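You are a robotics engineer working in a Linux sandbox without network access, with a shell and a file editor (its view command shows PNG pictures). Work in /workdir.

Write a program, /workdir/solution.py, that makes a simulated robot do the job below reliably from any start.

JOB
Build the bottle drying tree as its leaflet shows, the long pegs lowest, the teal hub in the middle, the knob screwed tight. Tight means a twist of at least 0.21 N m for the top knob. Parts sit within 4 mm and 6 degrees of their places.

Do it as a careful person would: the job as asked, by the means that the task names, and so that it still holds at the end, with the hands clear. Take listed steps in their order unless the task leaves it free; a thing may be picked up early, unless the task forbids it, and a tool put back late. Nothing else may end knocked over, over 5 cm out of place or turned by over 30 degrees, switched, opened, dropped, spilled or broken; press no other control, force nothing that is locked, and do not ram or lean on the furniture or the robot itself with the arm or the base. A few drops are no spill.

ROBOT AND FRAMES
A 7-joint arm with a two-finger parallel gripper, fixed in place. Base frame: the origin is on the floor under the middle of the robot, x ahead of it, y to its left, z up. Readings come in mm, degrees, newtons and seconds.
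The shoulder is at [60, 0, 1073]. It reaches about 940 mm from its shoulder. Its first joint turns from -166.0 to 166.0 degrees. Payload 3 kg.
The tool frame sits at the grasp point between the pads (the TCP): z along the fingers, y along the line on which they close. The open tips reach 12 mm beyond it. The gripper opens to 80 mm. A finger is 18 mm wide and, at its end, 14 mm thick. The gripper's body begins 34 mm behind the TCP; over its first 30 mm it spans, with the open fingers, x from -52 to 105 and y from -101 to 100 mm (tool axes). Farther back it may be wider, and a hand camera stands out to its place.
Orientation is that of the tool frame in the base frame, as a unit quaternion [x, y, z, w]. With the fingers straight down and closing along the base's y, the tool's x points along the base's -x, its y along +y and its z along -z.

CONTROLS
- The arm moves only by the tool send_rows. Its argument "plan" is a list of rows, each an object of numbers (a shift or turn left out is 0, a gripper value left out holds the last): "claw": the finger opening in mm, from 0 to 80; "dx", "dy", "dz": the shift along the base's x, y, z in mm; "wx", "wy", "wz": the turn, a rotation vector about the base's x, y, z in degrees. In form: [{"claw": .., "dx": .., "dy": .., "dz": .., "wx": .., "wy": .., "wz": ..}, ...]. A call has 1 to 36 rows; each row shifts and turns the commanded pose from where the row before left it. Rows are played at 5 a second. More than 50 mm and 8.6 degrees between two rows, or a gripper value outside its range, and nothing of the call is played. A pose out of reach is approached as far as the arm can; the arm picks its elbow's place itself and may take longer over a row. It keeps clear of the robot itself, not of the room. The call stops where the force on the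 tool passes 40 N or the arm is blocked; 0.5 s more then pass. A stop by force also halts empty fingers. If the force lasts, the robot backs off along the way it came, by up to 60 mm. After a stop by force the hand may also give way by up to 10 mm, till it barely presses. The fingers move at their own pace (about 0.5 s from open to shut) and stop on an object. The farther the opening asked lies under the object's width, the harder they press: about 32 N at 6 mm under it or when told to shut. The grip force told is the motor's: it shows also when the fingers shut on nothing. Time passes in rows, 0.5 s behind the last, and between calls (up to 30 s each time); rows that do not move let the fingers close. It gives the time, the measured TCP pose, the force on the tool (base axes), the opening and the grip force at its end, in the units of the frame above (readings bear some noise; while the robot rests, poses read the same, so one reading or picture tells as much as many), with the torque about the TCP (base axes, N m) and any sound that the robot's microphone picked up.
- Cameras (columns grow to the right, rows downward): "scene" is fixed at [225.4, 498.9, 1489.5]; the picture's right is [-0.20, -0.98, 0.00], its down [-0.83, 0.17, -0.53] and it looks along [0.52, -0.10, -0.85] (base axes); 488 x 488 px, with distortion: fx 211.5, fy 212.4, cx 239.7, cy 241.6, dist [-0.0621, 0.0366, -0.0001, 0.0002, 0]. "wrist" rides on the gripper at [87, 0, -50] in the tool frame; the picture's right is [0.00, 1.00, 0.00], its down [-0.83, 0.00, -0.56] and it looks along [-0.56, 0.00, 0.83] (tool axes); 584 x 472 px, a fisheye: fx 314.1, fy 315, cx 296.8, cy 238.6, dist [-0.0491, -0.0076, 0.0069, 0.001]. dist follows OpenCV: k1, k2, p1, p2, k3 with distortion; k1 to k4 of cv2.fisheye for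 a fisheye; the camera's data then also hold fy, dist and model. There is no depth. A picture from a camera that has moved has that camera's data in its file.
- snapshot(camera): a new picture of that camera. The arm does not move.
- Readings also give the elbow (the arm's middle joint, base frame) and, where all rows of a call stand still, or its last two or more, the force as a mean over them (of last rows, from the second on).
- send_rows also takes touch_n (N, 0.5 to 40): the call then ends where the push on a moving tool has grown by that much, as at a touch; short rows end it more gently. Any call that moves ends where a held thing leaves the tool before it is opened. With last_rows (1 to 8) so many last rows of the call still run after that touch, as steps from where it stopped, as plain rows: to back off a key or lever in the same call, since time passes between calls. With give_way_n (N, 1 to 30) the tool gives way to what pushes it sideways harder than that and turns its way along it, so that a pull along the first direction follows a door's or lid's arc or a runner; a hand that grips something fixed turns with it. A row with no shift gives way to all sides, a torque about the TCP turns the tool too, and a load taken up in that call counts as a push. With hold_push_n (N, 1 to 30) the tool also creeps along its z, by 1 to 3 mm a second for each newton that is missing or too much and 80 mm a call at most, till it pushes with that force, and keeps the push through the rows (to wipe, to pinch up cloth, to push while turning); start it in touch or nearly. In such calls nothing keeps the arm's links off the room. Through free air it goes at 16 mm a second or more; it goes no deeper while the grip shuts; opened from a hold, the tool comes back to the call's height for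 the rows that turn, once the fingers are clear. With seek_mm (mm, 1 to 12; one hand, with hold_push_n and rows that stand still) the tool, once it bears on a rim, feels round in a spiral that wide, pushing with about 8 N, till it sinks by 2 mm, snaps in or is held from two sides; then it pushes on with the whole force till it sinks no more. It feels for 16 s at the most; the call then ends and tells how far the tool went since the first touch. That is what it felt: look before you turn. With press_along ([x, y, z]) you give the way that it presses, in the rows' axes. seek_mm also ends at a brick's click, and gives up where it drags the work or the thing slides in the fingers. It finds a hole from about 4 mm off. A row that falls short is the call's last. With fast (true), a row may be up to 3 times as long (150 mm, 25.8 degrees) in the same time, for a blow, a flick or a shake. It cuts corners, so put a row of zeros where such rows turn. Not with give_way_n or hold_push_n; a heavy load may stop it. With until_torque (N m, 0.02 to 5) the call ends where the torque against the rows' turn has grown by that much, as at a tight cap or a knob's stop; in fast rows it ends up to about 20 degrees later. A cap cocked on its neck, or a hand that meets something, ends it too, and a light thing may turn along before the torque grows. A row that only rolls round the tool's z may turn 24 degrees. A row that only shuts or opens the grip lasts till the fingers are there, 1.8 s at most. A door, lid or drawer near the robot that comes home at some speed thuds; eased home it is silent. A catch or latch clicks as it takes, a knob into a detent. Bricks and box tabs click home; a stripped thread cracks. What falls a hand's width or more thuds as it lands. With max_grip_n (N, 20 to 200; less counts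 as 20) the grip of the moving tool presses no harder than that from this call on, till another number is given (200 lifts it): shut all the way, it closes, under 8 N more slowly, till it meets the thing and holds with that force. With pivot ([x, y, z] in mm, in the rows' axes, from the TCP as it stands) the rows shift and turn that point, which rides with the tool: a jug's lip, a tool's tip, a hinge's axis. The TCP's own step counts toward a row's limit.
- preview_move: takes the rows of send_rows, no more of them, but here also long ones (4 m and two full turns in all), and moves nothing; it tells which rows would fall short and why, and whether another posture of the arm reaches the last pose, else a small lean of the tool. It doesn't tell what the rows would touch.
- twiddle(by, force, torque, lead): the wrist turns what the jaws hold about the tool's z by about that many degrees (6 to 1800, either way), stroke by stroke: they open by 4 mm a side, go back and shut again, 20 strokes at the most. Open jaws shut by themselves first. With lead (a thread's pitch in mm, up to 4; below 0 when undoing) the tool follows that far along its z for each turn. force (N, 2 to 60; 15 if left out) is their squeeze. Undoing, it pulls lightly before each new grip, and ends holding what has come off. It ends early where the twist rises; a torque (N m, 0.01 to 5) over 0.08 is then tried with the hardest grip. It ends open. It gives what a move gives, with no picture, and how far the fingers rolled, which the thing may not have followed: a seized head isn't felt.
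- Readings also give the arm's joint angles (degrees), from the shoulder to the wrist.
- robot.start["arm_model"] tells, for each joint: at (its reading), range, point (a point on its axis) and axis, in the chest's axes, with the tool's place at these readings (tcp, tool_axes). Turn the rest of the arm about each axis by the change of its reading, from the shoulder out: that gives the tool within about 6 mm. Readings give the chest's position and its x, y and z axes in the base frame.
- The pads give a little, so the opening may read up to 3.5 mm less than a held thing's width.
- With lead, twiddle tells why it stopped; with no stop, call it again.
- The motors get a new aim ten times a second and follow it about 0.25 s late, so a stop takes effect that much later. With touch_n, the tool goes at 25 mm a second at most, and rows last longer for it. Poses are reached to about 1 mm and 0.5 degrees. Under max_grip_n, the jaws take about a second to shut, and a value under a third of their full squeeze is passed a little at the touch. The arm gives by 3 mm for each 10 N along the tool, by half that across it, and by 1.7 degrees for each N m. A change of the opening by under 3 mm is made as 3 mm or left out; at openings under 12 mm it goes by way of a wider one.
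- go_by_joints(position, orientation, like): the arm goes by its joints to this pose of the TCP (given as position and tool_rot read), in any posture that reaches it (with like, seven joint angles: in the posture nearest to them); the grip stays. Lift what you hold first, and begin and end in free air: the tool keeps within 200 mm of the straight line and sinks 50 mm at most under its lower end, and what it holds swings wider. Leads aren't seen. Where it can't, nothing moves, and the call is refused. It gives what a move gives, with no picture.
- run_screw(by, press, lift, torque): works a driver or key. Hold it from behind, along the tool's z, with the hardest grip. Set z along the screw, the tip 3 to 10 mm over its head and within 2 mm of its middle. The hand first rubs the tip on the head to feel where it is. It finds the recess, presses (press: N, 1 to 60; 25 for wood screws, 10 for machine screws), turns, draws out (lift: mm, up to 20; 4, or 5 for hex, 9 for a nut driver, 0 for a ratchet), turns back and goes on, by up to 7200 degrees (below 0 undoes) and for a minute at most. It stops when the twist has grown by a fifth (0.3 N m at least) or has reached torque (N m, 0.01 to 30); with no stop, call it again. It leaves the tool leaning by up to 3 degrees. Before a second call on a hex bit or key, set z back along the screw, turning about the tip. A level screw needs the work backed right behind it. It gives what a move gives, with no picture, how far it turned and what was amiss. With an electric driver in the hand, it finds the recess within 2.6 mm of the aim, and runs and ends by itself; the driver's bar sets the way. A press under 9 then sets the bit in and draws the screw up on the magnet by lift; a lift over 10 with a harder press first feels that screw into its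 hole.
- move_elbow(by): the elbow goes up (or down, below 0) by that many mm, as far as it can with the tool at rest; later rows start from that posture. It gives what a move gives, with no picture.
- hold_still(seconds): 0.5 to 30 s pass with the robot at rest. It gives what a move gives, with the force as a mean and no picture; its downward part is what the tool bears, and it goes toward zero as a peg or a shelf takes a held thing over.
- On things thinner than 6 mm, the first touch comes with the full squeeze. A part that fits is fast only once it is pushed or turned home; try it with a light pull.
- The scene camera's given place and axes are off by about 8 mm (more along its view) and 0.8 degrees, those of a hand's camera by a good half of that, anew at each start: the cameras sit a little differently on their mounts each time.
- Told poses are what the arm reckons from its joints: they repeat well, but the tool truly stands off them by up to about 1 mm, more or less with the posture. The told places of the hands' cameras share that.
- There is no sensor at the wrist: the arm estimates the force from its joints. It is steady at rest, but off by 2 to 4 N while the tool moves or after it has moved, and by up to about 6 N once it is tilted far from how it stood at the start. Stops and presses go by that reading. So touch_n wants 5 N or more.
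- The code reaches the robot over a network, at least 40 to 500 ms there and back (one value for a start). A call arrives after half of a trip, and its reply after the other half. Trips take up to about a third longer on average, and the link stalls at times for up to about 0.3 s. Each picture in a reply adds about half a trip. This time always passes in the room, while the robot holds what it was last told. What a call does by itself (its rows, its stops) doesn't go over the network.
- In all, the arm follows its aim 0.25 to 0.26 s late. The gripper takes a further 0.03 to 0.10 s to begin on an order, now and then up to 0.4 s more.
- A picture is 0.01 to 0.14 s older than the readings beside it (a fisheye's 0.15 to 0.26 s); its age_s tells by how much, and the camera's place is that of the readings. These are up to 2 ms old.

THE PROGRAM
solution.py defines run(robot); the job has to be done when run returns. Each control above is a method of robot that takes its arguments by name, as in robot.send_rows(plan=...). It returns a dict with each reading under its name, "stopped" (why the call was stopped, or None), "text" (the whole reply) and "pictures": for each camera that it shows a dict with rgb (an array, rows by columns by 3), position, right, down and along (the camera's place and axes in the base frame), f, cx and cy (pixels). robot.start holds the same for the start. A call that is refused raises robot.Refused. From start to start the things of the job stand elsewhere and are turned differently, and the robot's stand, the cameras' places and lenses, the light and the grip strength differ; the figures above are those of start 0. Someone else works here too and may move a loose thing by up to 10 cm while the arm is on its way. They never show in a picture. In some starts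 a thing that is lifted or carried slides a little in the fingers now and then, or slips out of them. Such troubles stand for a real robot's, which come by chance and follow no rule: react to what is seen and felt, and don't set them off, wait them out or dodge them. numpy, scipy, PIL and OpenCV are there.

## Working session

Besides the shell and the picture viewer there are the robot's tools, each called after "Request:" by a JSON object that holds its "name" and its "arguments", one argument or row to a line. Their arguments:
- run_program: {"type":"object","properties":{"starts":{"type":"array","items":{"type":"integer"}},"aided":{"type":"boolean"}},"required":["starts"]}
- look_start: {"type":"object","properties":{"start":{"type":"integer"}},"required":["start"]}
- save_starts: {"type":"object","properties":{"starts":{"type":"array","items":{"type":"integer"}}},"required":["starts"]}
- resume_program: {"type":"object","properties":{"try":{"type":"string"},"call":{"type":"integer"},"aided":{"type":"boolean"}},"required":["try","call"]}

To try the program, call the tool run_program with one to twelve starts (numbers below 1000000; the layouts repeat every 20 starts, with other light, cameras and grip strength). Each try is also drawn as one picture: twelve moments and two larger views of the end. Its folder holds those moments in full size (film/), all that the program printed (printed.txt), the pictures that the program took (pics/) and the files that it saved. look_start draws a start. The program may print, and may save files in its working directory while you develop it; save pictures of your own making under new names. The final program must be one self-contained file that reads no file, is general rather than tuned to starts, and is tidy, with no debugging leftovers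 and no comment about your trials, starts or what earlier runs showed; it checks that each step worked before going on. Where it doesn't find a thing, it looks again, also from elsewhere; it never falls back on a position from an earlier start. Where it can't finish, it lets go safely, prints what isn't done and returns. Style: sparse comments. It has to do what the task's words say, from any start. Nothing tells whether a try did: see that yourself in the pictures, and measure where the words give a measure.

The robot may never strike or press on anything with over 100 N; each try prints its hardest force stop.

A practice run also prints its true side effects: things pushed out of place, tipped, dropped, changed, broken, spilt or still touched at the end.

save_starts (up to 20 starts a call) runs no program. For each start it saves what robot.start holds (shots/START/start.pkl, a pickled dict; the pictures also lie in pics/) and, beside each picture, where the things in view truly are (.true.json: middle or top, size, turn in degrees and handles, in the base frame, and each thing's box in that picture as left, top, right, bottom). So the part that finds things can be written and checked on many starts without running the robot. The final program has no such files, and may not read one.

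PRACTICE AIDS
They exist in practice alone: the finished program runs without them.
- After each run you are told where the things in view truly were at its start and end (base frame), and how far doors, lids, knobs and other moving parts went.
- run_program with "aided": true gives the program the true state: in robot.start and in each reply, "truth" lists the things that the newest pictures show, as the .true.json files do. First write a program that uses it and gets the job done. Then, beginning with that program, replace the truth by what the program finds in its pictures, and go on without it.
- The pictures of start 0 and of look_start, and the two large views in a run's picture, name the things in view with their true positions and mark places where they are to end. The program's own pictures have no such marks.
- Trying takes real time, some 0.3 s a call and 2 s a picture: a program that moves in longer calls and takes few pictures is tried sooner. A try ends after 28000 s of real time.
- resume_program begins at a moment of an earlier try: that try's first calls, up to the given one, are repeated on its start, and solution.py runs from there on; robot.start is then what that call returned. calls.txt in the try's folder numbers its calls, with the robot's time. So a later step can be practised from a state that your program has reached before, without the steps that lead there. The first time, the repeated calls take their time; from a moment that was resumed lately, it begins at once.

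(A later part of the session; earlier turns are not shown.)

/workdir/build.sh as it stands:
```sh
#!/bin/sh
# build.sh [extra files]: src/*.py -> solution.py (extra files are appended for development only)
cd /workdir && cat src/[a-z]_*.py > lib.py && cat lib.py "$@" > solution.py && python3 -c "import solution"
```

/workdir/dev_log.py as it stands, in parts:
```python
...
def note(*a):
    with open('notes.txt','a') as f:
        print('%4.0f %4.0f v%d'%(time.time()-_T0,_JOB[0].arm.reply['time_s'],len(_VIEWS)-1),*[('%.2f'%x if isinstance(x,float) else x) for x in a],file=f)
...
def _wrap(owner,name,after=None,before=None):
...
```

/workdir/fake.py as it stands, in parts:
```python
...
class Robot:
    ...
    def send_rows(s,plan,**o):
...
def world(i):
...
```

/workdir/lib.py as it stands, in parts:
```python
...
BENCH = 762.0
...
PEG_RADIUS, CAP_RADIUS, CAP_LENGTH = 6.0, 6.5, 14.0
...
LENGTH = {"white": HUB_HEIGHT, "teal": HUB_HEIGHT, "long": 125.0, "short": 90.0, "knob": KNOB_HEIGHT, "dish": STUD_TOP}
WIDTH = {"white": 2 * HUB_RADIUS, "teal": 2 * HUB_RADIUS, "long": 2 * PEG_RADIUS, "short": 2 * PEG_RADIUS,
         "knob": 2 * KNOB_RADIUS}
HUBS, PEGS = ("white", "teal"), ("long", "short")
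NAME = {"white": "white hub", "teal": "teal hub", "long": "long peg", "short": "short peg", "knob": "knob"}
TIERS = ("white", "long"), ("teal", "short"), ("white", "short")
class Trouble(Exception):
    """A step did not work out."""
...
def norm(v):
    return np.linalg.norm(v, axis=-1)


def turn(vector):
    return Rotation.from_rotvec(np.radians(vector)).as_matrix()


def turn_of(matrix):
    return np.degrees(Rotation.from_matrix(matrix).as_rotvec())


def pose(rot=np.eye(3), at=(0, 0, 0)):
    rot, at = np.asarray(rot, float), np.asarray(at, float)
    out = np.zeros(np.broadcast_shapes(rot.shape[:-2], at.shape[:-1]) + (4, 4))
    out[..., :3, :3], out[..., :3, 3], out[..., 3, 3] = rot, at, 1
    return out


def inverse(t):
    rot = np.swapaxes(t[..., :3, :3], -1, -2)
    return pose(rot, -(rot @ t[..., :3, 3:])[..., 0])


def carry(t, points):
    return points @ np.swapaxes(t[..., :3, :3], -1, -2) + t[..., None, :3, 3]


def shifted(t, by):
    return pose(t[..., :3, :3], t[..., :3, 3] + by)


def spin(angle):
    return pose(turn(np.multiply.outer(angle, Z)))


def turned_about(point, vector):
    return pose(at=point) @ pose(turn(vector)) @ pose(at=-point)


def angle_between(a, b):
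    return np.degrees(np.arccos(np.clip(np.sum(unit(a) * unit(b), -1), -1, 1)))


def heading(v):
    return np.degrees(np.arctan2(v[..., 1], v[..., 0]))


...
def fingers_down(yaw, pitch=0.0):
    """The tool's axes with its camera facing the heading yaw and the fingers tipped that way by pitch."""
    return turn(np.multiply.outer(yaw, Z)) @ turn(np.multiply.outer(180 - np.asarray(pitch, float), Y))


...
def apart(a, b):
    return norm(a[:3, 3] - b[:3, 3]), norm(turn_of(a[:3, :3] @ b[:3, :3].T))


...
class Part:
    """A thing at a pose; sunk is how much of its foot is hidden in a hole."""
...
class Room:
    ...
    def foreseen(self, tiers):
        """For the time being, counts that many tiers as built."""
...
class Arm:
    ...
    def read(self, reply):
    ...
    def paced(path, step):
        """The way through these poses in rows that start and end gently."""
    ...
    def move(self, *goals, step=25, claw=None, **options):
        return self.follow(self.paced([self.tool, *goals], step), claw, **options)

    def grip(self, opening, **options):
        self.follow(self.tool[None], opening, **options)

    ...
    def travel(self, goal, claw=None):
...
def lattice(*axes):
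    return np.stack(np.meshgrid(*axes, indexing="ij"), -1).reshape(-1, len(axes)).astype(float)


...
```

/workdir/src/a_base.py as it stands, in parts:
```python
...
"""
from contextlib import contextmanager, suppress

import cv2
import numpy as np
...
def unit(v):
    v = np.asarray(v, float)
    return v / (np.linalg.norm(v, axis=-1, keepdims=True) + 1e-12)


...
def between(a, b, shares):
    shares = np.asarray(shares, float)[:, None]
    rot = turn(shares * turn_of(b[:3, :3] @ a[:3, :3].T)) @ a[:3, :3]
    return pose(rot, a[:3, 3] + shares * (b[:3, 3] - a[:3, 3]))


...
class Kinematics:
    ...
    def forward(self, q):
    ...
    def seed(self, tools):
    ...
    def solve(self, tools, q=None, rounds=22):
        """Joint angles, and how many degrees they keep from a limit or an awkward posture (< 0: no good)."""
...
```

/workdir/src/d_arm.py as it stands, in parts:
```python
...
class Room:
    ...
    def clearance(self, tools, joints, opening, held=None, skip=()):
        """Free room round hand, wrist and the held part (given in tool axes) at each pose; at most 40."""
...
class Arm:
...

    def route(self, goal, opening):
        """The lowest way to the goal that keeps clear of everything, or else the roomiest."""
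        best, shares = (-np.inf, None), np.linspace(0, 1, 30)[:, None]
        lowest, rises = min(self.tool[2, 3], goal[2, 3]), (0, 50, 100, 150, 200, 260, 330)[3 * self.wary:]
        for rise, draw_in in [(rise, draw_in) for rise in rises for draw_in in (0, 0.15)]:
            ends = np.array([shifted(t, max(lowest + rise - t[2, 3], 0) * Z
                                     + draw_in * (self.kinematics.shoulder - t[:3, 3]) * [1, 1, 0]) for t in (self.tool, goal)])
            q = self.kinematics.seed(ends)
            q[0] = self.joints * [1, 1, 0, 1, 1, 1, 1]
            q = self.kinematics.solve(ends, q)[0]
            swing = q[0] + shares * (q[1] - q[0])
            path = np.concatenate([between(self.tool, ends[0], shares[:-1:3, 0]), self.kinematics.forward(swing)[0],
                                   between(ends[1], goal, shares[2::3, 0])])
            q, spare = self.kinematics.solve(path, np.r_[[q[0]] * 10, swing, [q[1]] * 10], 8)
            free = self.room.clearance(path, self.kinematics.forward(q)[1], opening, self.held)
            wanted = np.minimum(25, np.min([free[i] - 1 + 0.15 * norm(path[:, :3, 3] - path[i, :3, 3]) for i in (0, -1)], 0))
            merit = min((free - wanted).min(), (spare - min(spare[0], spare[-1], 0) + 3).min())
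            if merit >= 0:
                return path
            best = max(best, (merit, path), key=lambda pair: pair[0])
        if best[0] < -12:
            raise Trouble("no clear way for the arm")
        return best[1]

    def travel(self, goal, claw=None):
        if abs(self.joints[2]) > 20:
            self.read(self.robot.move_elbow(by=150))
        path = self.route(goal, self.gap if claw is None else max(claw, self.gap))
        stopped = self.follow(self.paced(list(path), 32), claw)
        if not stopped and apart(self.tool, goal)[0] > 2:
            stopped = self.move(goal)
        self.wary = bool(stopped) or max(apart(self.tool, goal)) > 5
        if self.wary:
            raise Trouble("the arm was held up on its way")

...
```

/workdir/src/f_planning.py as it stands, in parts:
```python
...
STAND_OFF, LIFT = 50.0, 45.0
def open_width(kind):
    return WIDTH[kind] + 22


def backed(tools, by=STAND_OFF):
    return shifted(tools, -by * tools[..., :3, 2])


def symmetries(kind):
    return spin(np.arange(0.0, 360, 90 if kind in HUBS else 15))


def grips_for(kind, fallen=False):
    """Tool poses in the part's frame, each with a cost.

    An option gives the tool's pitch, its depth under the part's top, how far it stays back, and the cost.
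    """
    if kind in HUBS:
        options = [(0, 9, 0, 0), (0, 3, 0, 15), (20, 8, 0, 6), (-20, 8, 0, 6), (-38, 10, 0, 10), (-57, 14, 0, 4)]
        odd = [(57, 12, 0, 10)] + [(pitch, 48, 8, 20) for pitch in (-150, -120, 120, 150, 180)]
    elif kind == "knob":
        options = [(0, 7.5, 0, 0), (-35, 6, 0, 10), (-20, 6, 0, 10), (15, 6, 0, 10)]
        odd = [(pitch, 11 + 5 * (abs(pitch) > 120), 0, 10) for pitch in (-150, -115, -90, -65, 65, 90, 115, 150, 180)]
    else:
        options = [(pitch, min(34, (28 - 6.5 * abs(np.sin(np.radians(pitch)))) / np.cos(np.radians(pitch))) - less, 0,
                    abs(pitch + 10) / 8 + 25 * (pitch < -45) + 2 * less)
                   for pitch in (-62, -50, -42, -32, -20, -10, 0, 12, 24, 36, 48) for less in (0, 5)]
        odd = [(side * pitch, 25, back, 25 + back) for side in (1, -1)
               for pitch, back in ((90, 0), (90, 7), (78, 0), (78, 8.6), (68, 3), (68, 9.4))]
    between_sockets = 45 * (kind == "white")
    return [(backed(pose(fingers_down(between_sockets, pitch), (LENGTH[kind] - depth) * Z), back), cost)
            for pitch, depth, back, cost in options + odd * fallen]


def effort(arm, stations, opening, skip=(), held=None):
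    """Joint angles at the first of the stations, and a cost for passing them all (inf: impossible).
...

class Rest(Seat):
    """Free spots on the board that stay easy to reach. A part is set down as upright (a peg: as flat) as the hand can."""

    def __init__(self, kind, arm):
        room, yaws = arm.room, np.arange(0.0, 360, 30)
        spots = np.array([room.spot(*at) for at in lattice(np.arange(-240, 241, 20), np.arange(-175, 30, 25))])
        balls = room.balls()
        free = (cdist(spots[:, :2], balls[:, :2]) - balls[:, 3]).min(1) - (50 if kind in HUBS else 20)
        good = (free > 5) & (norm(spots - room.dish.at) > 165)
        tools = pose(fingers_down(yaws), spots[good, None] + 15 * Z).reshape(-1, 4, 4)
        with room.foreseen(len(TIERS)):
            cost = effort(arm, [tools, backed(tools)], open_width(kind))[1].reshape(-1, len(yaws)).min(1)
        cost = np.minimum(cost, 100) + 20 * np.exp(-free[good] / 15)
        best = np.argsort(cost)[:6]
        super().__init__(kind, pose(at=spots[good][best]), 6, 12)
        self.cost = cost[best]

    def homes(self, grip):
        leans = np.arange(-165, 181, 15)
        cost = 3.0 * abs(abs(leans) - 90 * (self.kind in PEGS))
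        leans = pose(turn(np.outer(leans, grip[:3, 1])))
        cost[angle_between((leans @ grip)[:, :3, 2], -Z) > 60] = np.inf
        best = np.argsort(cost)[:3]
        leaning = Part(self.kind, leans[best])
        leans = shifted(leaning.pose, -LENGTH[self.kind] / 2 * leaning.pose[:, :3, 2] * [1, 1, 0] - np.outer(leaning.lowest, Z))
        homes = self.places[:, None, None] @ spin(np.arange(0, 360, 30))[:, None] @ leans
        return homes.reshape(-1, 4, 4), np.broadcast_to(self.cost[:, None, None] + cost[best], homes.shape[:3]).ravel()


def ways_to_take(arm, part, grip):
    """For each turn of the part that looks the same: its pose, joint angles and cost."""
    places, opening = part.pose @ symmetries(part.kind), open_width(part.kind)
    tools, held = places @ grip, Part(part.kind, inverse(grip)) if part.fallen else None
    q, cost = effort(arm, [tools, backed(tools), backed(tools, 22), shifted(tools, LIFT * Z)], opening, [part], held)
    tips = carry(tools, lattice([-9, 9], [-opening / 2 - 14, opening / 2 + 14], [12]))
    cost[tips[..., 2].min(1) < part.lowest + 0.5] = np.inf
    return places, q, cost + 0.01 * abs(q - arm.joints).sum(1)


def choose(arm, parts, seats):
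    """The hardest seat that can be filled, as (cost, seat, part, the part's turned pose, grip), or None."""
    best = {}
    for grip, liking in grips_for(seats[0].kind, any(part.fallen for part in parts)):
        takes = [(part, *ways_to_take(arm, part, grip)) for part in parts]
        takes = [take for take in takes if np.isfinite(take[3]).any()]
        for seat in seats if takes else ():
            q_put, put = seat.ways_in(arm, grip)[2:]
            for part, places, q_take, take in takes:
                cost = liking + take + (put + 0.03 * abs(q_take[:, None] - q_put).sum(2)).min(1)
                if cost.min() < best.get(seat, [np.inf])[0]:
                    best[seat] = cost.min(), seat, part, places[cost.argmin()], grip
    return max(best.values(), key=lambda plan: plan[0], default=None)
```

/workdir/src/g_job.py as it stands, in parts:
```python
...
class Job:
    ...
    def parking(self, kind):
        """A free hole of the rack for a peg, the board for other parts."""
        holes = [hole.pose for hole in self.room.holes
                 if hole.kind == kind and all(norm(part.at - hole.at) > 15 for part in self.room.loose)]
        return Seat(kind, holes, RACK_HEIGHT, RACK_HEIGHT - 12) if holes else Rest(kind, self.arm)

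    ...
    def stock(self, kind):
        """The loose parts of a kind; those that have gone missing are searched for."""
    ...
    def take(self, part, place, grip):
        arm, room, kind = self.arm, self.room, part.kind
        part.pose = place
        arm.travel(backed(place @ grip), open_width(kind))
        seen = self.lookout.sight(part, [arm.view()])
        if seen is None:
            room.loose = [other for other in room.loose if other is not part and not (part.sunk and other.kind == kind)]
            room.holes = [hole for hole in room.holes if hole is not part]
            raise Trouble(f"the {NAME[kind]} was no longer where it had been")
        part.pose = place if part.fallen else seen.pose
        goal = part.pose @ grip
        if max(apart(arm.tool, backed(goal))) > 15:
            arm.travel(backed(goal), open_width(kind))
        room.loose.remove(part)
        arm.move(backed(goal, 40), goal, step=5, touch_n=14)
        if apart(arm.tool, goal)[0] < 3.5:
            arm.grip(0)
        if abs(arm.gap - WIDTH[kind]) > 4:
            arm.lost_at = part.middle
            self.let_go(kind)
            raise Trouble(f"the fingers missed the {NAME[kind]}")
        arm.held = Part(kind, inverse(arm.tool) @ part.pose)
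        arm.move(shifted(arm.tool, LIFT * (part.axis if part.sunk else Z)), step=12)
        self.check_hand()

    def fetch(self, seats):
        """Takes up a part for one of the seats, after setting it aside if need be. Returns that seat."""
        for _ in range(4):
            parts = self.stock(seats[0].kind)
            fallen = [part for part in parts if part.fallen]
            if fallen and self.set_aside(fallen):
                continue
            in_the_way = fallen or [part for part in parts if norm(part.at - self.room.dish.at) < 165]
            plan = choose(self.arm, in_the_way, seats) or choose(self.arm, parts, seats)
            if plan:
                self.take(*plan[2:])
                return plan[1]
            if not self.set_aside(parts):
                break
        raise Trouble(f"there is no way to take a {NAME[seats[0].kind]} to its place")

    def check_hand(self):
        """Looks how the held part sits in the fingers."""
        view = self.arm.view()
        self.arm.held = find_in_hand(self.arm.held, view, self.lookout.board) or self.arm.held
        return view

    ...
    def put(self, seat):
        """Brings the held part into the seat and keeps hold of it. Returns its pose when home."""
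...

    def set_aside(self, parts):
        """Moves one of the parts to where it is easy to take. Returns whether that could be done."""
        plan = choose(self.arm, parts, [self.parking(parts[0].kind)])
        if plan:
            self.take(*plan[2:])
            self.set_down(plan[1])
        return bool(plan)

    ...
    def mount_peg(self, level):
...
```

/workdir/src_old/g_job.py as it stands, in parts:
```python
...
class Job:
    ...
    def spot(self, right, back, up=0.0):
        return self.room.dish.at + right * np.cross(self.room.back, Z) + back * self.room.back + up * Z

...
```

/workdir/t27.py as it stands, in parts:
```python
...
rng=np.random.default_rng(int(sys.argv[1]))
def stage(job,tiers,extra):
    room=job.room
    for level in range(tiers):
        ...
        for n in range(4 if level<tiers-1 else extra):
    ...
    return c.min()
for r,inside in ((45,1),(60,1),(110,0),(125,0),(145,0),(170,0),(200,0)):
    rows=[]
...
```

```bash
cd /workdir && python3 - <<'E'
p='src/f_planning.py';s=open(p).read()
old=s[s.index('        odd = [(side * pitch, 25, back'):s.index('    between_sockets')]
new='''        odd = [(side * pitch, depth, back, 25 + back + abs(depth - 25) / 5 + 20 * (depth < CAP_LENGTH))
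               for side in (1, -1) for depth in (7, *np.arange(25, LENGTH[kind] - 9, 18))
               for pitch, back in ((90, 0), (90, 7), (78, 8.6), (68, 3), (68, 9.4), (55, 11.6))]
'''
s=s.replace(old,new)
old=s[s.index('class Rest(Seat):'):s.index('def choose(')]
new='''class Rest(Seat):
    """Free spots on the board that stay easy to reach. A part is set down as upright (a peg: as flat) as the hand can."""

    def __init__(self, kind, arm):
        room, lying = arm.room, kind in PEGS
        spots = np.array([room.spot(*at) for at in lattice(np.arange(-240, 241, 20), np.arange(-175, 30, 25))])
        spots = spots[norm(spots - room.dish.at) > 165]
        frames = (pose(at=spots)[:, None] @ spin(np.arange(0.0, 360, 30))).reshape(-1, 4, 4)
        footprint, balls = carry(frames, np.outer(np.linspace(-0.5, 0.5, 5), lying * LENGTH[kind] * X)), room.balls()
        free = np.min([cdist(points[:, :2], balls[:, :2]) - balls[:, 3] for points in np.swapaxes(footprint, 0, 1)], (0, 2))
        free -= 50 if kind in HUBS else 20
        frames, free = frames[free > 5], free[free > 5]
        if not len(frames):
            raise Trouble(f"there is no room to set a {NAME[kind]} down")
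        tools = frames @ pose(fingers_down(0), [lying * (25 - LENGTH[kind] / 2), 0, 15])
        with room.foreseen(0 if lying else len(TIERS)):
            cost = effort(arm, [tools, backed(tools)], open_width(kind))[1]
        if not lying:
            cost = np.repeat(cost.reshape(-1, 12).min(1), 12)
        cost = np.minimum(cost, 100) + 20 * np.exp(-free / 15)
        best = np.argsort(cost)[:72]
        super().__init__(kind, frames[best], 6, 12)
        self.cost = cost[best]

    def homes(self, grip):
        leans = np.arange(-165, 181, 15)
        cost = 3.0 * abs(abs(leans) - 90 * (self.kind in PEGS))
        leans = pose(turn(np.outer(leans, grip[:3, 1])))
        cost[angle_between((leans @ grip)[:, :3, 2], -Z) > 60] = np.inf
        best = np.argsort(cost)[:3]
        leans = spin(180 - heading(leans[best, :3, 2])) @ leans[best]
        leans = shifted(leans, -LENGTH[self.kind] / 2 * leans[:, :3, 2] * [1, 1, 0] - np.outer(Part(self.kind, leans).lowest, Z))
        return (self.places[:, None] @ leans).reshape(-1, 4, 4), (self.cost[:, None] + cost[best]).ravel()


def ways_to_take(arm, part, grip):
    """Poses in which the part may be taken, with joint angles and cost.

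    These are its turns that look the same, and for a lying peg also those into which the closing fingers swing it.
    """
    places, opening = part.pose @ symmetries(part.kind), open_width(part.kind)
    tips = carry(places @ grip, lattice([-9, 9], [-opening / 2 - 14, opening / 2 + 14], [12]))
    places = places[tips[..., 2].min(1) > part.lowest + 0.5]
    liking = np.zeros(len(places))
    if len(places) and part.kind in PEGS and part.tilt > 80:
        swings = np.array([0, -17, 17, -33, 33])
        pivot = part.at + grip[2, 3] * part.axis
        places = (turned_about(pivot, np.outer(swings, Z))[:, None] @ places).reshape(-1, 4, 4)
        balls, swung = arm.room.balls([part]), carry(places, part.shape.balls[:, :3])
        free = (cdist(swung.reshape(-1, 3), balls[:, :3]) - balls[:, 3]).reshape(len(places), -1).min(1) - PEG_RADIUS
        liking = np.where(free >= min(free[0], 2) - 0.1, np.repeat(abs(swings), len(liking)), np.inf)
    if not len(places):
        return places, places, liking
    tools, held = places @ grip, Part(part.kind, inverse(grip)) if part.fallen else None
    q, cost = effort(arm, [tools, backed(tools), backed(tools, 22), shifted(tools, LIFT * Z)], opening, [part], held)
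    return places, q, cost + liking + 0.01 * abs(q - arm.joints).sum(1)


'''
s=s.replace(old,new)
open(p,'w').write(s)

p='src/g_job.py';s=open(p).read()
s=s.replace('''        part.pose = place
        arm.travel(backed(place @ grip), open_width(kind))
''','''        arm.travel(backed(place @ grip), open_width(kind))
''')
s=s.replace('''        part.pose = place if part.fallen else seen.pose
        goal''','''        part.pose = place if part.fallen else seen.pose @ inverse(part.pose) @ place
        goal''')
open(p,'w').write(s)
E
grep -n "Rest(" src/*.py
```

```text
src/f_planning.py:90:class Rest(Seat):
src/g_job.py:141:        return Seat(kind, holes, RACK_HEIGHT, RACK_HEIGHT - 12) if holes else Rest(kind, self.arm)
src/g_job.py:268:        for seat_for in (self.parking, lambda kind: Rest(kind, self.arm)):
```

```bash
cd /workdir && python3 - <<'E'
p='src/f_planning.py';s=open(p).read()
old=s[s.index('    places, opening = part.pose @ symmetries'):s.index('    tools, held = places @ grip, Part')]
new='''    places, opening = part.pose @ symmetries(part.kind), open_width(part.kind)
    tips = carry(places @ grip, lattice([-9, 9], [-opening / 2 - 14, opening / 2 + 14], [12]))[..., 2].min(1) - 0.5
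    places, liking = places[tips > part.lowest], 30.0 * (tips < BENCH)[tips > part.lowest]
    if not len(places):
        return places, places, liking
    if part.kind in PEGS and abs(part.tilt - 90) < 25:
        swings = np.array([0, -17, 17, -33, 33])
        places = (turned_about(part.at + grip[2, 3] * part.axis, np.outer(swings, Z))[:, None] @ places).reshape(-1, 4, 4)
        balls, swung = arm.room.balls([part]), carry(places, part.shape.balls[:, :3])
        free = (cdist(swung.reshape(-1, 3), balls[:, :3]) - balls[:, 3]).reshape(len(places), -1).min(1) - PEG_RADIUS
        liking = np.where(free > min(free[0], 2) - 0.1, (abs(swings)[:, None] + liking).ravel(), np.inf)
'''
s=s.replace(old,new)
open(p,'w').write(s)

p='src/g_job.py';s=open(p).read()
old=s[s.index('    def fetch(self'):s.index('    def check_hand')]
new='''    def fetch(self, seats):
        """Takes up a part for one of the seats, after setting it aside if need be. Returns that seat."""
        arm, kind = self.arm, seats[0].kind
        for _ in range(5):
            parts = self.stock(kind)
            fallen = [part for part in parts if part.fallen]
            if fallen and self.set_aside(fallen, self.parking(kind)):
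                continue
            plan = choose(arm, fallen or [part for part in parts if norm(part.at - self.room.dish.at) < 165], seats)
            if not plan and fallen and kind in PEGS and self.set_aside(fallen, Rest(kind, arm)):
                continue
            plan = plan or choose(arm, parts, seats)
            if plan:
                self.take(*plan[2:])
                return plan[1]
            if not self.set_aside(parts, self.parking(kind)):
                break
        raise Trouble(f"there is no way to take a {NAME[kind]} to its place")

'''
s=s.replace(old,new)
s=s.replace('''    def set_aside(self, parts):
        """Moves one of the parts to where it is easy to take. Returns whether that could be done."""
        plan = choose(self.arm, parts, [self.parking(parts[0].kind)])
''','''    def set_aside(self, parts, seat):
        """Moves one of the parts to that seat, where it is easier to take. Returns whether that could be done."""
        plan = choose(self.arm, parts, [seat])
''')
s=s.replace('''                self.set_aside(parts)

''','''                self.set_aside(parts, self.parking(seat.kind))

''')
open(p,'w').write(s)
E
./build.sh dev_log.py
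cat > t29.py <<'E'
from fake import *
exec(open('t27.py').read().split('for r,inside')[0].split('\n',1)[1])
for n in range(int(sys.argv[2])):
    lay=rng.integers(20);job=world(lay);t=int(rng.integers(1,4));stage(job,t,int(rng.integers(0,4)));kind=TIERS[t-1][1];room=job.room
    room.loose.remove([p for p in room.loose if p.kind==kind][0]);r=rng.uniform(105,260)
    p=lying(job,kind,r,0)
    if p is None: continue
    room.loose.append(p);t0=time.time();sd=job.set_down
    def set_down(seat):
        h=[];put=job.put
        job.put=lambda s:(h.append(put(s)),h[0])[1];sd(seat);job.put=put
        if Part(kind,h[0]).fallen: room.loose.append(Part(kind,h[0]))
    job.set_down=set_down
    try: job.mount_peg(t-1);res='ok' if not any(q.fallen for q in room.loose) else 'LEFT'
    except Trouble as e: res='FAIL '+str(e)
    print(lay,kind,t,'r%.0f'%r,'bearing %.0f'%((heading(p.middle-room.dish.at)-45+180)%360-180),' '.join(job.log),res,'t%.0f'%(time.time()-t0),flush=True)
E
(python3 t29.py 1 16 > /tmp/o1 2>&1 & python3 t29.py 2 16 > /tmp/o2 2>&1; wait); cat /tmp/o1 /tmp/o2
```

```text
9 short 2 r127 bearing -63 -10 LEFT t9
19 short 3 r233 bearing 149 55>rack -32 ok t7
9 short 3 r175 bearing -135 78>rest -90>rack -32 ok t12
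6 short 2 r257 bearing 150 -78>rack 36 ok t7
14 long 1 r185 bearing -125 -32 LEFT t12
19 short 3 r111 bearing -98  FAIL there is no way to take a short peg to its place t3
16 long 1 r184 bearing -159 -90>rack -42 ok t6
16 short 3 r229 bearing -175 55>rack -32 ok t7
8 short 3 r138 bearing -175 55>rack -10 ok t4
5 short 3 r128 bearing 107 55 FAIL no clear way for the arm t1
17 long 1 r247 bearing -169 -78>rack -42 ok t6
13 short 3 r138 bearing -106 55 FAIL no clear way for the arm t2
15 short 3 r163 bearing 69 -32 LEFT t9
3 short 3 r166 bearing 104 -90>rack -32 ok t8
7 short 2 r217 bearing -170 55>rack -10 ok t5
7 short 3 r203 bearing 149 -78>rack -20 ok t5
16 long 1 r231 bearing -163 55>rack -42 ok t7
5 long 1 r172 bearing -119 -90>rack -32 ok t7
18 short 3 r213 bearing -160 -78>rack -42 ok t8
9 short 2 r168 bearing 141 -10 LEFT t11
9 short 3 r243 bearing 176 55>rack -32 ok t8
8 short 2 r212 bearing 77 -90>rack -20 ok t7
1 long 1 r111 bearing -152 -78>rack -42 ok t6
2 long 1 r234 bearing 168 -68>rack -10 ok t3
15 short 2 r132 bearing -106 90>rest -78>rack 36 ok t10
3 long 1 r181 bearing 178 55>rack -42 ok t6
8 short 3 r194 bearing 177 55>rack -10 ok t4
15 short 2 r140 bearing -161 -90>rack -32 ok t4
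1 long 1 r249 bearing -164 55>rack -10 ok t5
5 short 3 r228 bearing 175 -78>rack -20 ok t4
2 long 1 r165 bearing 120 -90>rack -42 ok t7
12 short 3 r190 bearing -121 -90>rack -10 ok t4
```

```bash
cd /workdir && python3 - <<'E'
p='src/f_planning.py';s=open(p).read()
old=s[s.index('        odd = [(side * pitch, depth, back, 25'):s.index('    between_sockets')]
new='''        odd = [(side * pitch, depth, back, 25 + back + abs(pitch - 90) / 3 + abs(depth - 25) / 5 + 20 * (depth < 25))
               for side in (1, -1) for depth in (16, *np.linspace(25, LENGTH[kind] - 14, 4))
               for pitch, back in ((90, 0), (90, 7), (78, 8.6), (68, 3), (68, 9.4), (58, 11), (106, 9), (122, 11))]
'''
s=s.replace(old,new)
open(p,'w').write(s)

p='src/d_arm.py';s=open(p).read()
old=s[s.index('    def route(self'):s.index('    def travel(self')]
new='''    def route(self, goal, opening):
        """The lowest way to the goal that keeps clear of everything, or else the roomiest."""
        best, shares, stops = (-np.inf, None), np.linspace(0, 1, 30), np.array([self.tool, goal])
        outward = (stops[:, :3, 3] - (self.room.dish.at if self.room.dish else 0)) * [1, 1, 0]
        outward = unit(outward) * (norm(outward) < 230)[:, None]
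        for out, rise, draw_in in product((0, 70), (0, 50, 100, 150, 200, 260, 330)[3 * self.wary:], (0, 0.15)):
            bends, heights = shifted(stops, out * outward), stops[:, 2, 3]
            ends = shifted(bends, np.outer(np.maximum(heights.min() + rise - heights, 0), Z)
                           + draw_in * (self.kinematics.shoulder - bends[:, :3, 3]) * [1, 1, 0])
            q = self.kinematics.seed(ends)
            q[0] = self.joints * [1, 1, 0, 1, 1, 1, 1]
            q = self.kinematics.solve(ends, q)[0]
            swing = q[0] + np.outer(shares, q[1] - q[0])
            up, down = (np.concatenate([between(stop, bend, shares[:-1:8]), between(bend, end, shares[:-1:3])])
                        for stop, bend, end in zip(stops, bends, ends))
            path = np.concatenate([up, self.kinematics.forward(swing)[0], down[::-1]])
            q, spare = self.kinematics.solve(path, np.r_[[q[0]] * len(up), swing, [q[1]] * len(down)], 8)
            free = self.room.clearance(path, self.kinematics.forward(q)[1], opening, self.held)
            wanted = np.minimum(25, np.min([free[i] - 1 + 0.15 * norm(path[:, :3, 3] - path[i, :3, 3]) for i in (0, -1)], 0))
            merit = min((free - wanted).min(), (spare - min(spare[0], spare[-1], 0) + 3).min())
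            if merit >= 0:
                return path
            best = max(best, (merit, path), key=lambda pair: pair[0])
        if best[0] < -12:
            raise Trouble("no clear way for the arm")
        return best[1]

'''
s=s.replace(old,new)
open(p,'w').write(s)
p='src/a_base.py';s=open(p).read()
s=s.replace("from contextlib import contextmanager, suppress\n","from contextlib import contextmanager, suppress\nfrom itertools import product\n")
open(p,'w').write(s)
E
./build.sh dev_log.py
python3 - <<'E'
s=open('/workdir/t29.py').read()
s=s.replace("    print(lay,kind","""    if res!='ok':
        def can(): return bool(choose(job.arm,[p],[Rest(kind,job.arm)]))
        if p in room.loose:
            L,H,P=room.loose,room.holes,room.pegs
            room.pegs={};res+=' nopegs %d'%can();room.pegs=P
            room.loose=[q for q in L if q.kind in PEGS];res+=' nohubs %d'%can()
            room.loose=[p];res+=' noloose %d'%can();room.holes=[];res+=' noracks %d'%can()
    print(lay,kind""")
open('/workdir/t29.py','w').write(s)
E
(python3 t29.py 1 24 > /tmp/o1 2>&1 & python3 t29.py 2 24 > /tmp/o2 2>&1; wait); cat /tmp/o1 /tmp/o2
```

```text
9 short 2 r127 bearing -63 -122>rest -106>rest -78>rack -10 ok t18
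19 short 3 r233 bearing 149 -78>rack -32 ok t8
9 short 3 r175 bearing -135 78>rest -90>rack -32 ok t16
6 short 2 r257 bearing 150 -78>rack 36 ok t7
14 long 1 r185 bearing -124 -106>rest -90>rack -42 ok t11
19 short 3 r111 bearing -98  FAIL there is no way to take a short peg to its place nopegs 0 nohubs 0 noloose 0 noracks 0 t7
16 long 1 r184 bearing -159 -90>rack -42 ok t6
16 short 3 r229 bearing -175 -68>rack -32 ok t7
8 short 3 r138 bearing -175 -78>rack -10 ok t4
5 short 3 r128 bearing 108 -68>rack -20 ok t3
17 long 1 r247 bearing -172 -78>rack -42 ok t6
13 short 3 r138 bearing -106  FAIL there is no way to take a short peg to its place nopegs 1 nohubs 1 noloose 1 noracks 1 t17
15 short 3 r163 bearing 69 -32 LEFT nopegs 1 nohubs 0 noloose 0 noracks 0 t16
3 short 3 r166 bearing 104 -90>rack -32 ok t9
7 short 2 r217 bearing -170 58 ok t4
7 short 3 r203 bearing 149 -78>rack -20 ok t5
15 short 3 r145 bearing -130 -90>rack -42 ok t7
4 short 3 r163 bearing 109 -90>rack -32 ok t8
11 short 2 r235 bearing -143 -78>rack 36 ok t8
11 long 1 r162 bearing 57 -32 LEFT nopegs 0 nohubs 0 noloose 0 noracks 0 t13
14 long 1 r256 bearing -123 58>rack -10 ok t3
11 short 3 r198 bearing -75 68 ok t2
7 short 2 r181 bearing 61 -20 LEFT nopegs 1 nohubs 0 noloose 0 noracks 0 t16
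1 short 3 r128 bearing 38 -32 LEFT nopegs 0 nohubs 0 noloose 0 noracks 0 t12
16 long 1 r231 bearing -164 58 ok t4
5 long 1 r172 bearing -119 -90>rack -32 ok t7
18 short 3 r213 bearing -160 -78>rack -42 ok t8
9 short 2 r168 bearing 138 -90>rest -90>rack -10 ok t9
9 short 3 r243 bearing 176 -68>rack -32 ok t8
8 short 2 r212 bearing 77 -90>rack -20 ok t7
1 long 1 r111 bearing -152 -32 LEFT nopegs 0 nohubs 0 noloose 0 noracks 0 t15
2 long 1 r234 bearing 168 -68>rack -10 ok t3
15 short 2 r132 bearing -106 90>rest -78>rack 36 ok t11
3 long 1 r181 bearing 178 58>rack -42 ok t6
8 short 3 r194 bearing 177 58 ok t4
15 short 2 r140 bearing -160 -90>rack -32 ok t4
1 long 1 r249 bearing -164 -78>rack -10 ok t5
5 short 3 r228 bearing 175 -78>rack -20 ok t4
2 long 1 r165 bearing 117 -78>rack -42 ok t7
12 short 3 r190 bearing -121 -90>rack -10 ok t4
16 short 3 r255 bearing 155 58 ok t4
12 short 2 r190 bearing -168 -90>rack -20 ok t8
8 long 1 r232 bearing -174 58 ok t5
9 short 2 r118 bearing -84 -10 LEFT nopegs 0 nohubs 0 noloose 1 noracks 1 t16
17 long 1 r193 bearing -87 78>rest -90>rack -10 ok t8
7 long 1 r115 bearing -145 -78>rack -32 ok t7
19 long 1 r142 bearing 124 78>rest -90>rack -42 ok t11
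14 short 3 r178 bearing 177 58 ok t4
```

```bash
cd /workdir && cat > dev_drop.py <<'E'

_RNG=[];_DROPS=[0]
_travel=Arm.travel
def _dropping(self,goal,claw=None):
    if not _RNG: _RNG.append(np.random.default_rng(int(abs(self.robot.start['pictures']['scene']['position'][0])*1000)))
    rng=_RNG[0]
    if self.held and _DROPS[0]<6 and type(getattr(_JOB[0],'_seat',None)) is Seat and _JOB[0]._seat.places[0,2,3]>772 and apart(self.tool,goal)[0]>30 and rng.random()<0.33:
        _DROPS[0]+=1;path=self.paced(list(self.route(goal,self.gap)),32);n=int(rng.integers(len(path)));total=len(path);path=np.concatenate([path,path[-1:],path[-1:]])[:n+3]
        before=np.concatenate([self.tool[None],path[:-1]])
        moves=np.c_[path[:,:3,3]-before[:,:3,3],turn_of(path[:,:3,:3]@np.swapaxes(before[:,:3,:3],1,2))]
        rows=[dict(zip(("dx","dy","dz","wx","wy","wz"),m.tolist())) for m in moves]
        rows[n]['claw']=WIDTH[self.held.kind]+14.
        for i in range(0,len(rows),36): self.read(self.robot.send_rows(plan=rows[i:i+36]))
        d=self.tool[:3,3]-self.room.dish.at
        note('DROPPED',self.held.kind,'row %d/%d r %.0f up %.0f'%(n,total,norm(d[:2]),d[2]))
        self.move(backed(self.tool,30),claw=60);self.grip(0)
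    return _travel(self,goal,claw)
Arm.travel=_dropping
def _truth_odd(s,*a):
    for t in _TRUTH[0] or []:
        c=np.array(t['centre']);d=c-s.room.dish.at
        if t['name']!='drip dish' and t.get('tilt',0)>8 and not any(norm(c-p.middle)<8 for p in s.room.parts): _ODD[(t['name'],tuple(np.round(c/10)))]='%s %s r %.0f up %.0f tilt %.0f'%(t['name'],c,norm(d[:2]),d[2],t['tilt'])
_ODD={};_SAID=set()
def _say(r,s):
    if _JOB[0].room.dish is None: return
    _truth_odd(_JOB[0])
    for k in set(_ODD)-_SAID: _SAID.add(k);note('   odd',_ODD[k])
_wrap(Arm,'view',_say)
E
./build.sh dev_log.py dev_drop.py; python3 fake.py 0 6 2>&1 | tail
```

```text
0 r713 c66 |w-57(51) [t d171 39/6] [w d176 35/22] [k d155 None] |k0>rest c60 -42 -32 0 -10 |t-57(39) 36 36 -20 0 |w0(3) -42 -32 -10 -10 |k0 rows 1905 t54
6 r729 c63 |w-57(51) [t d322 43/6] [w d176 40/27] [k d164 None] |k0>rest c76 48 -32 12 -20 |t-57(39) 36 36 -10 0 |w-20(3) -42 -20 -20 -20 |k0 rows 1907 t52
```

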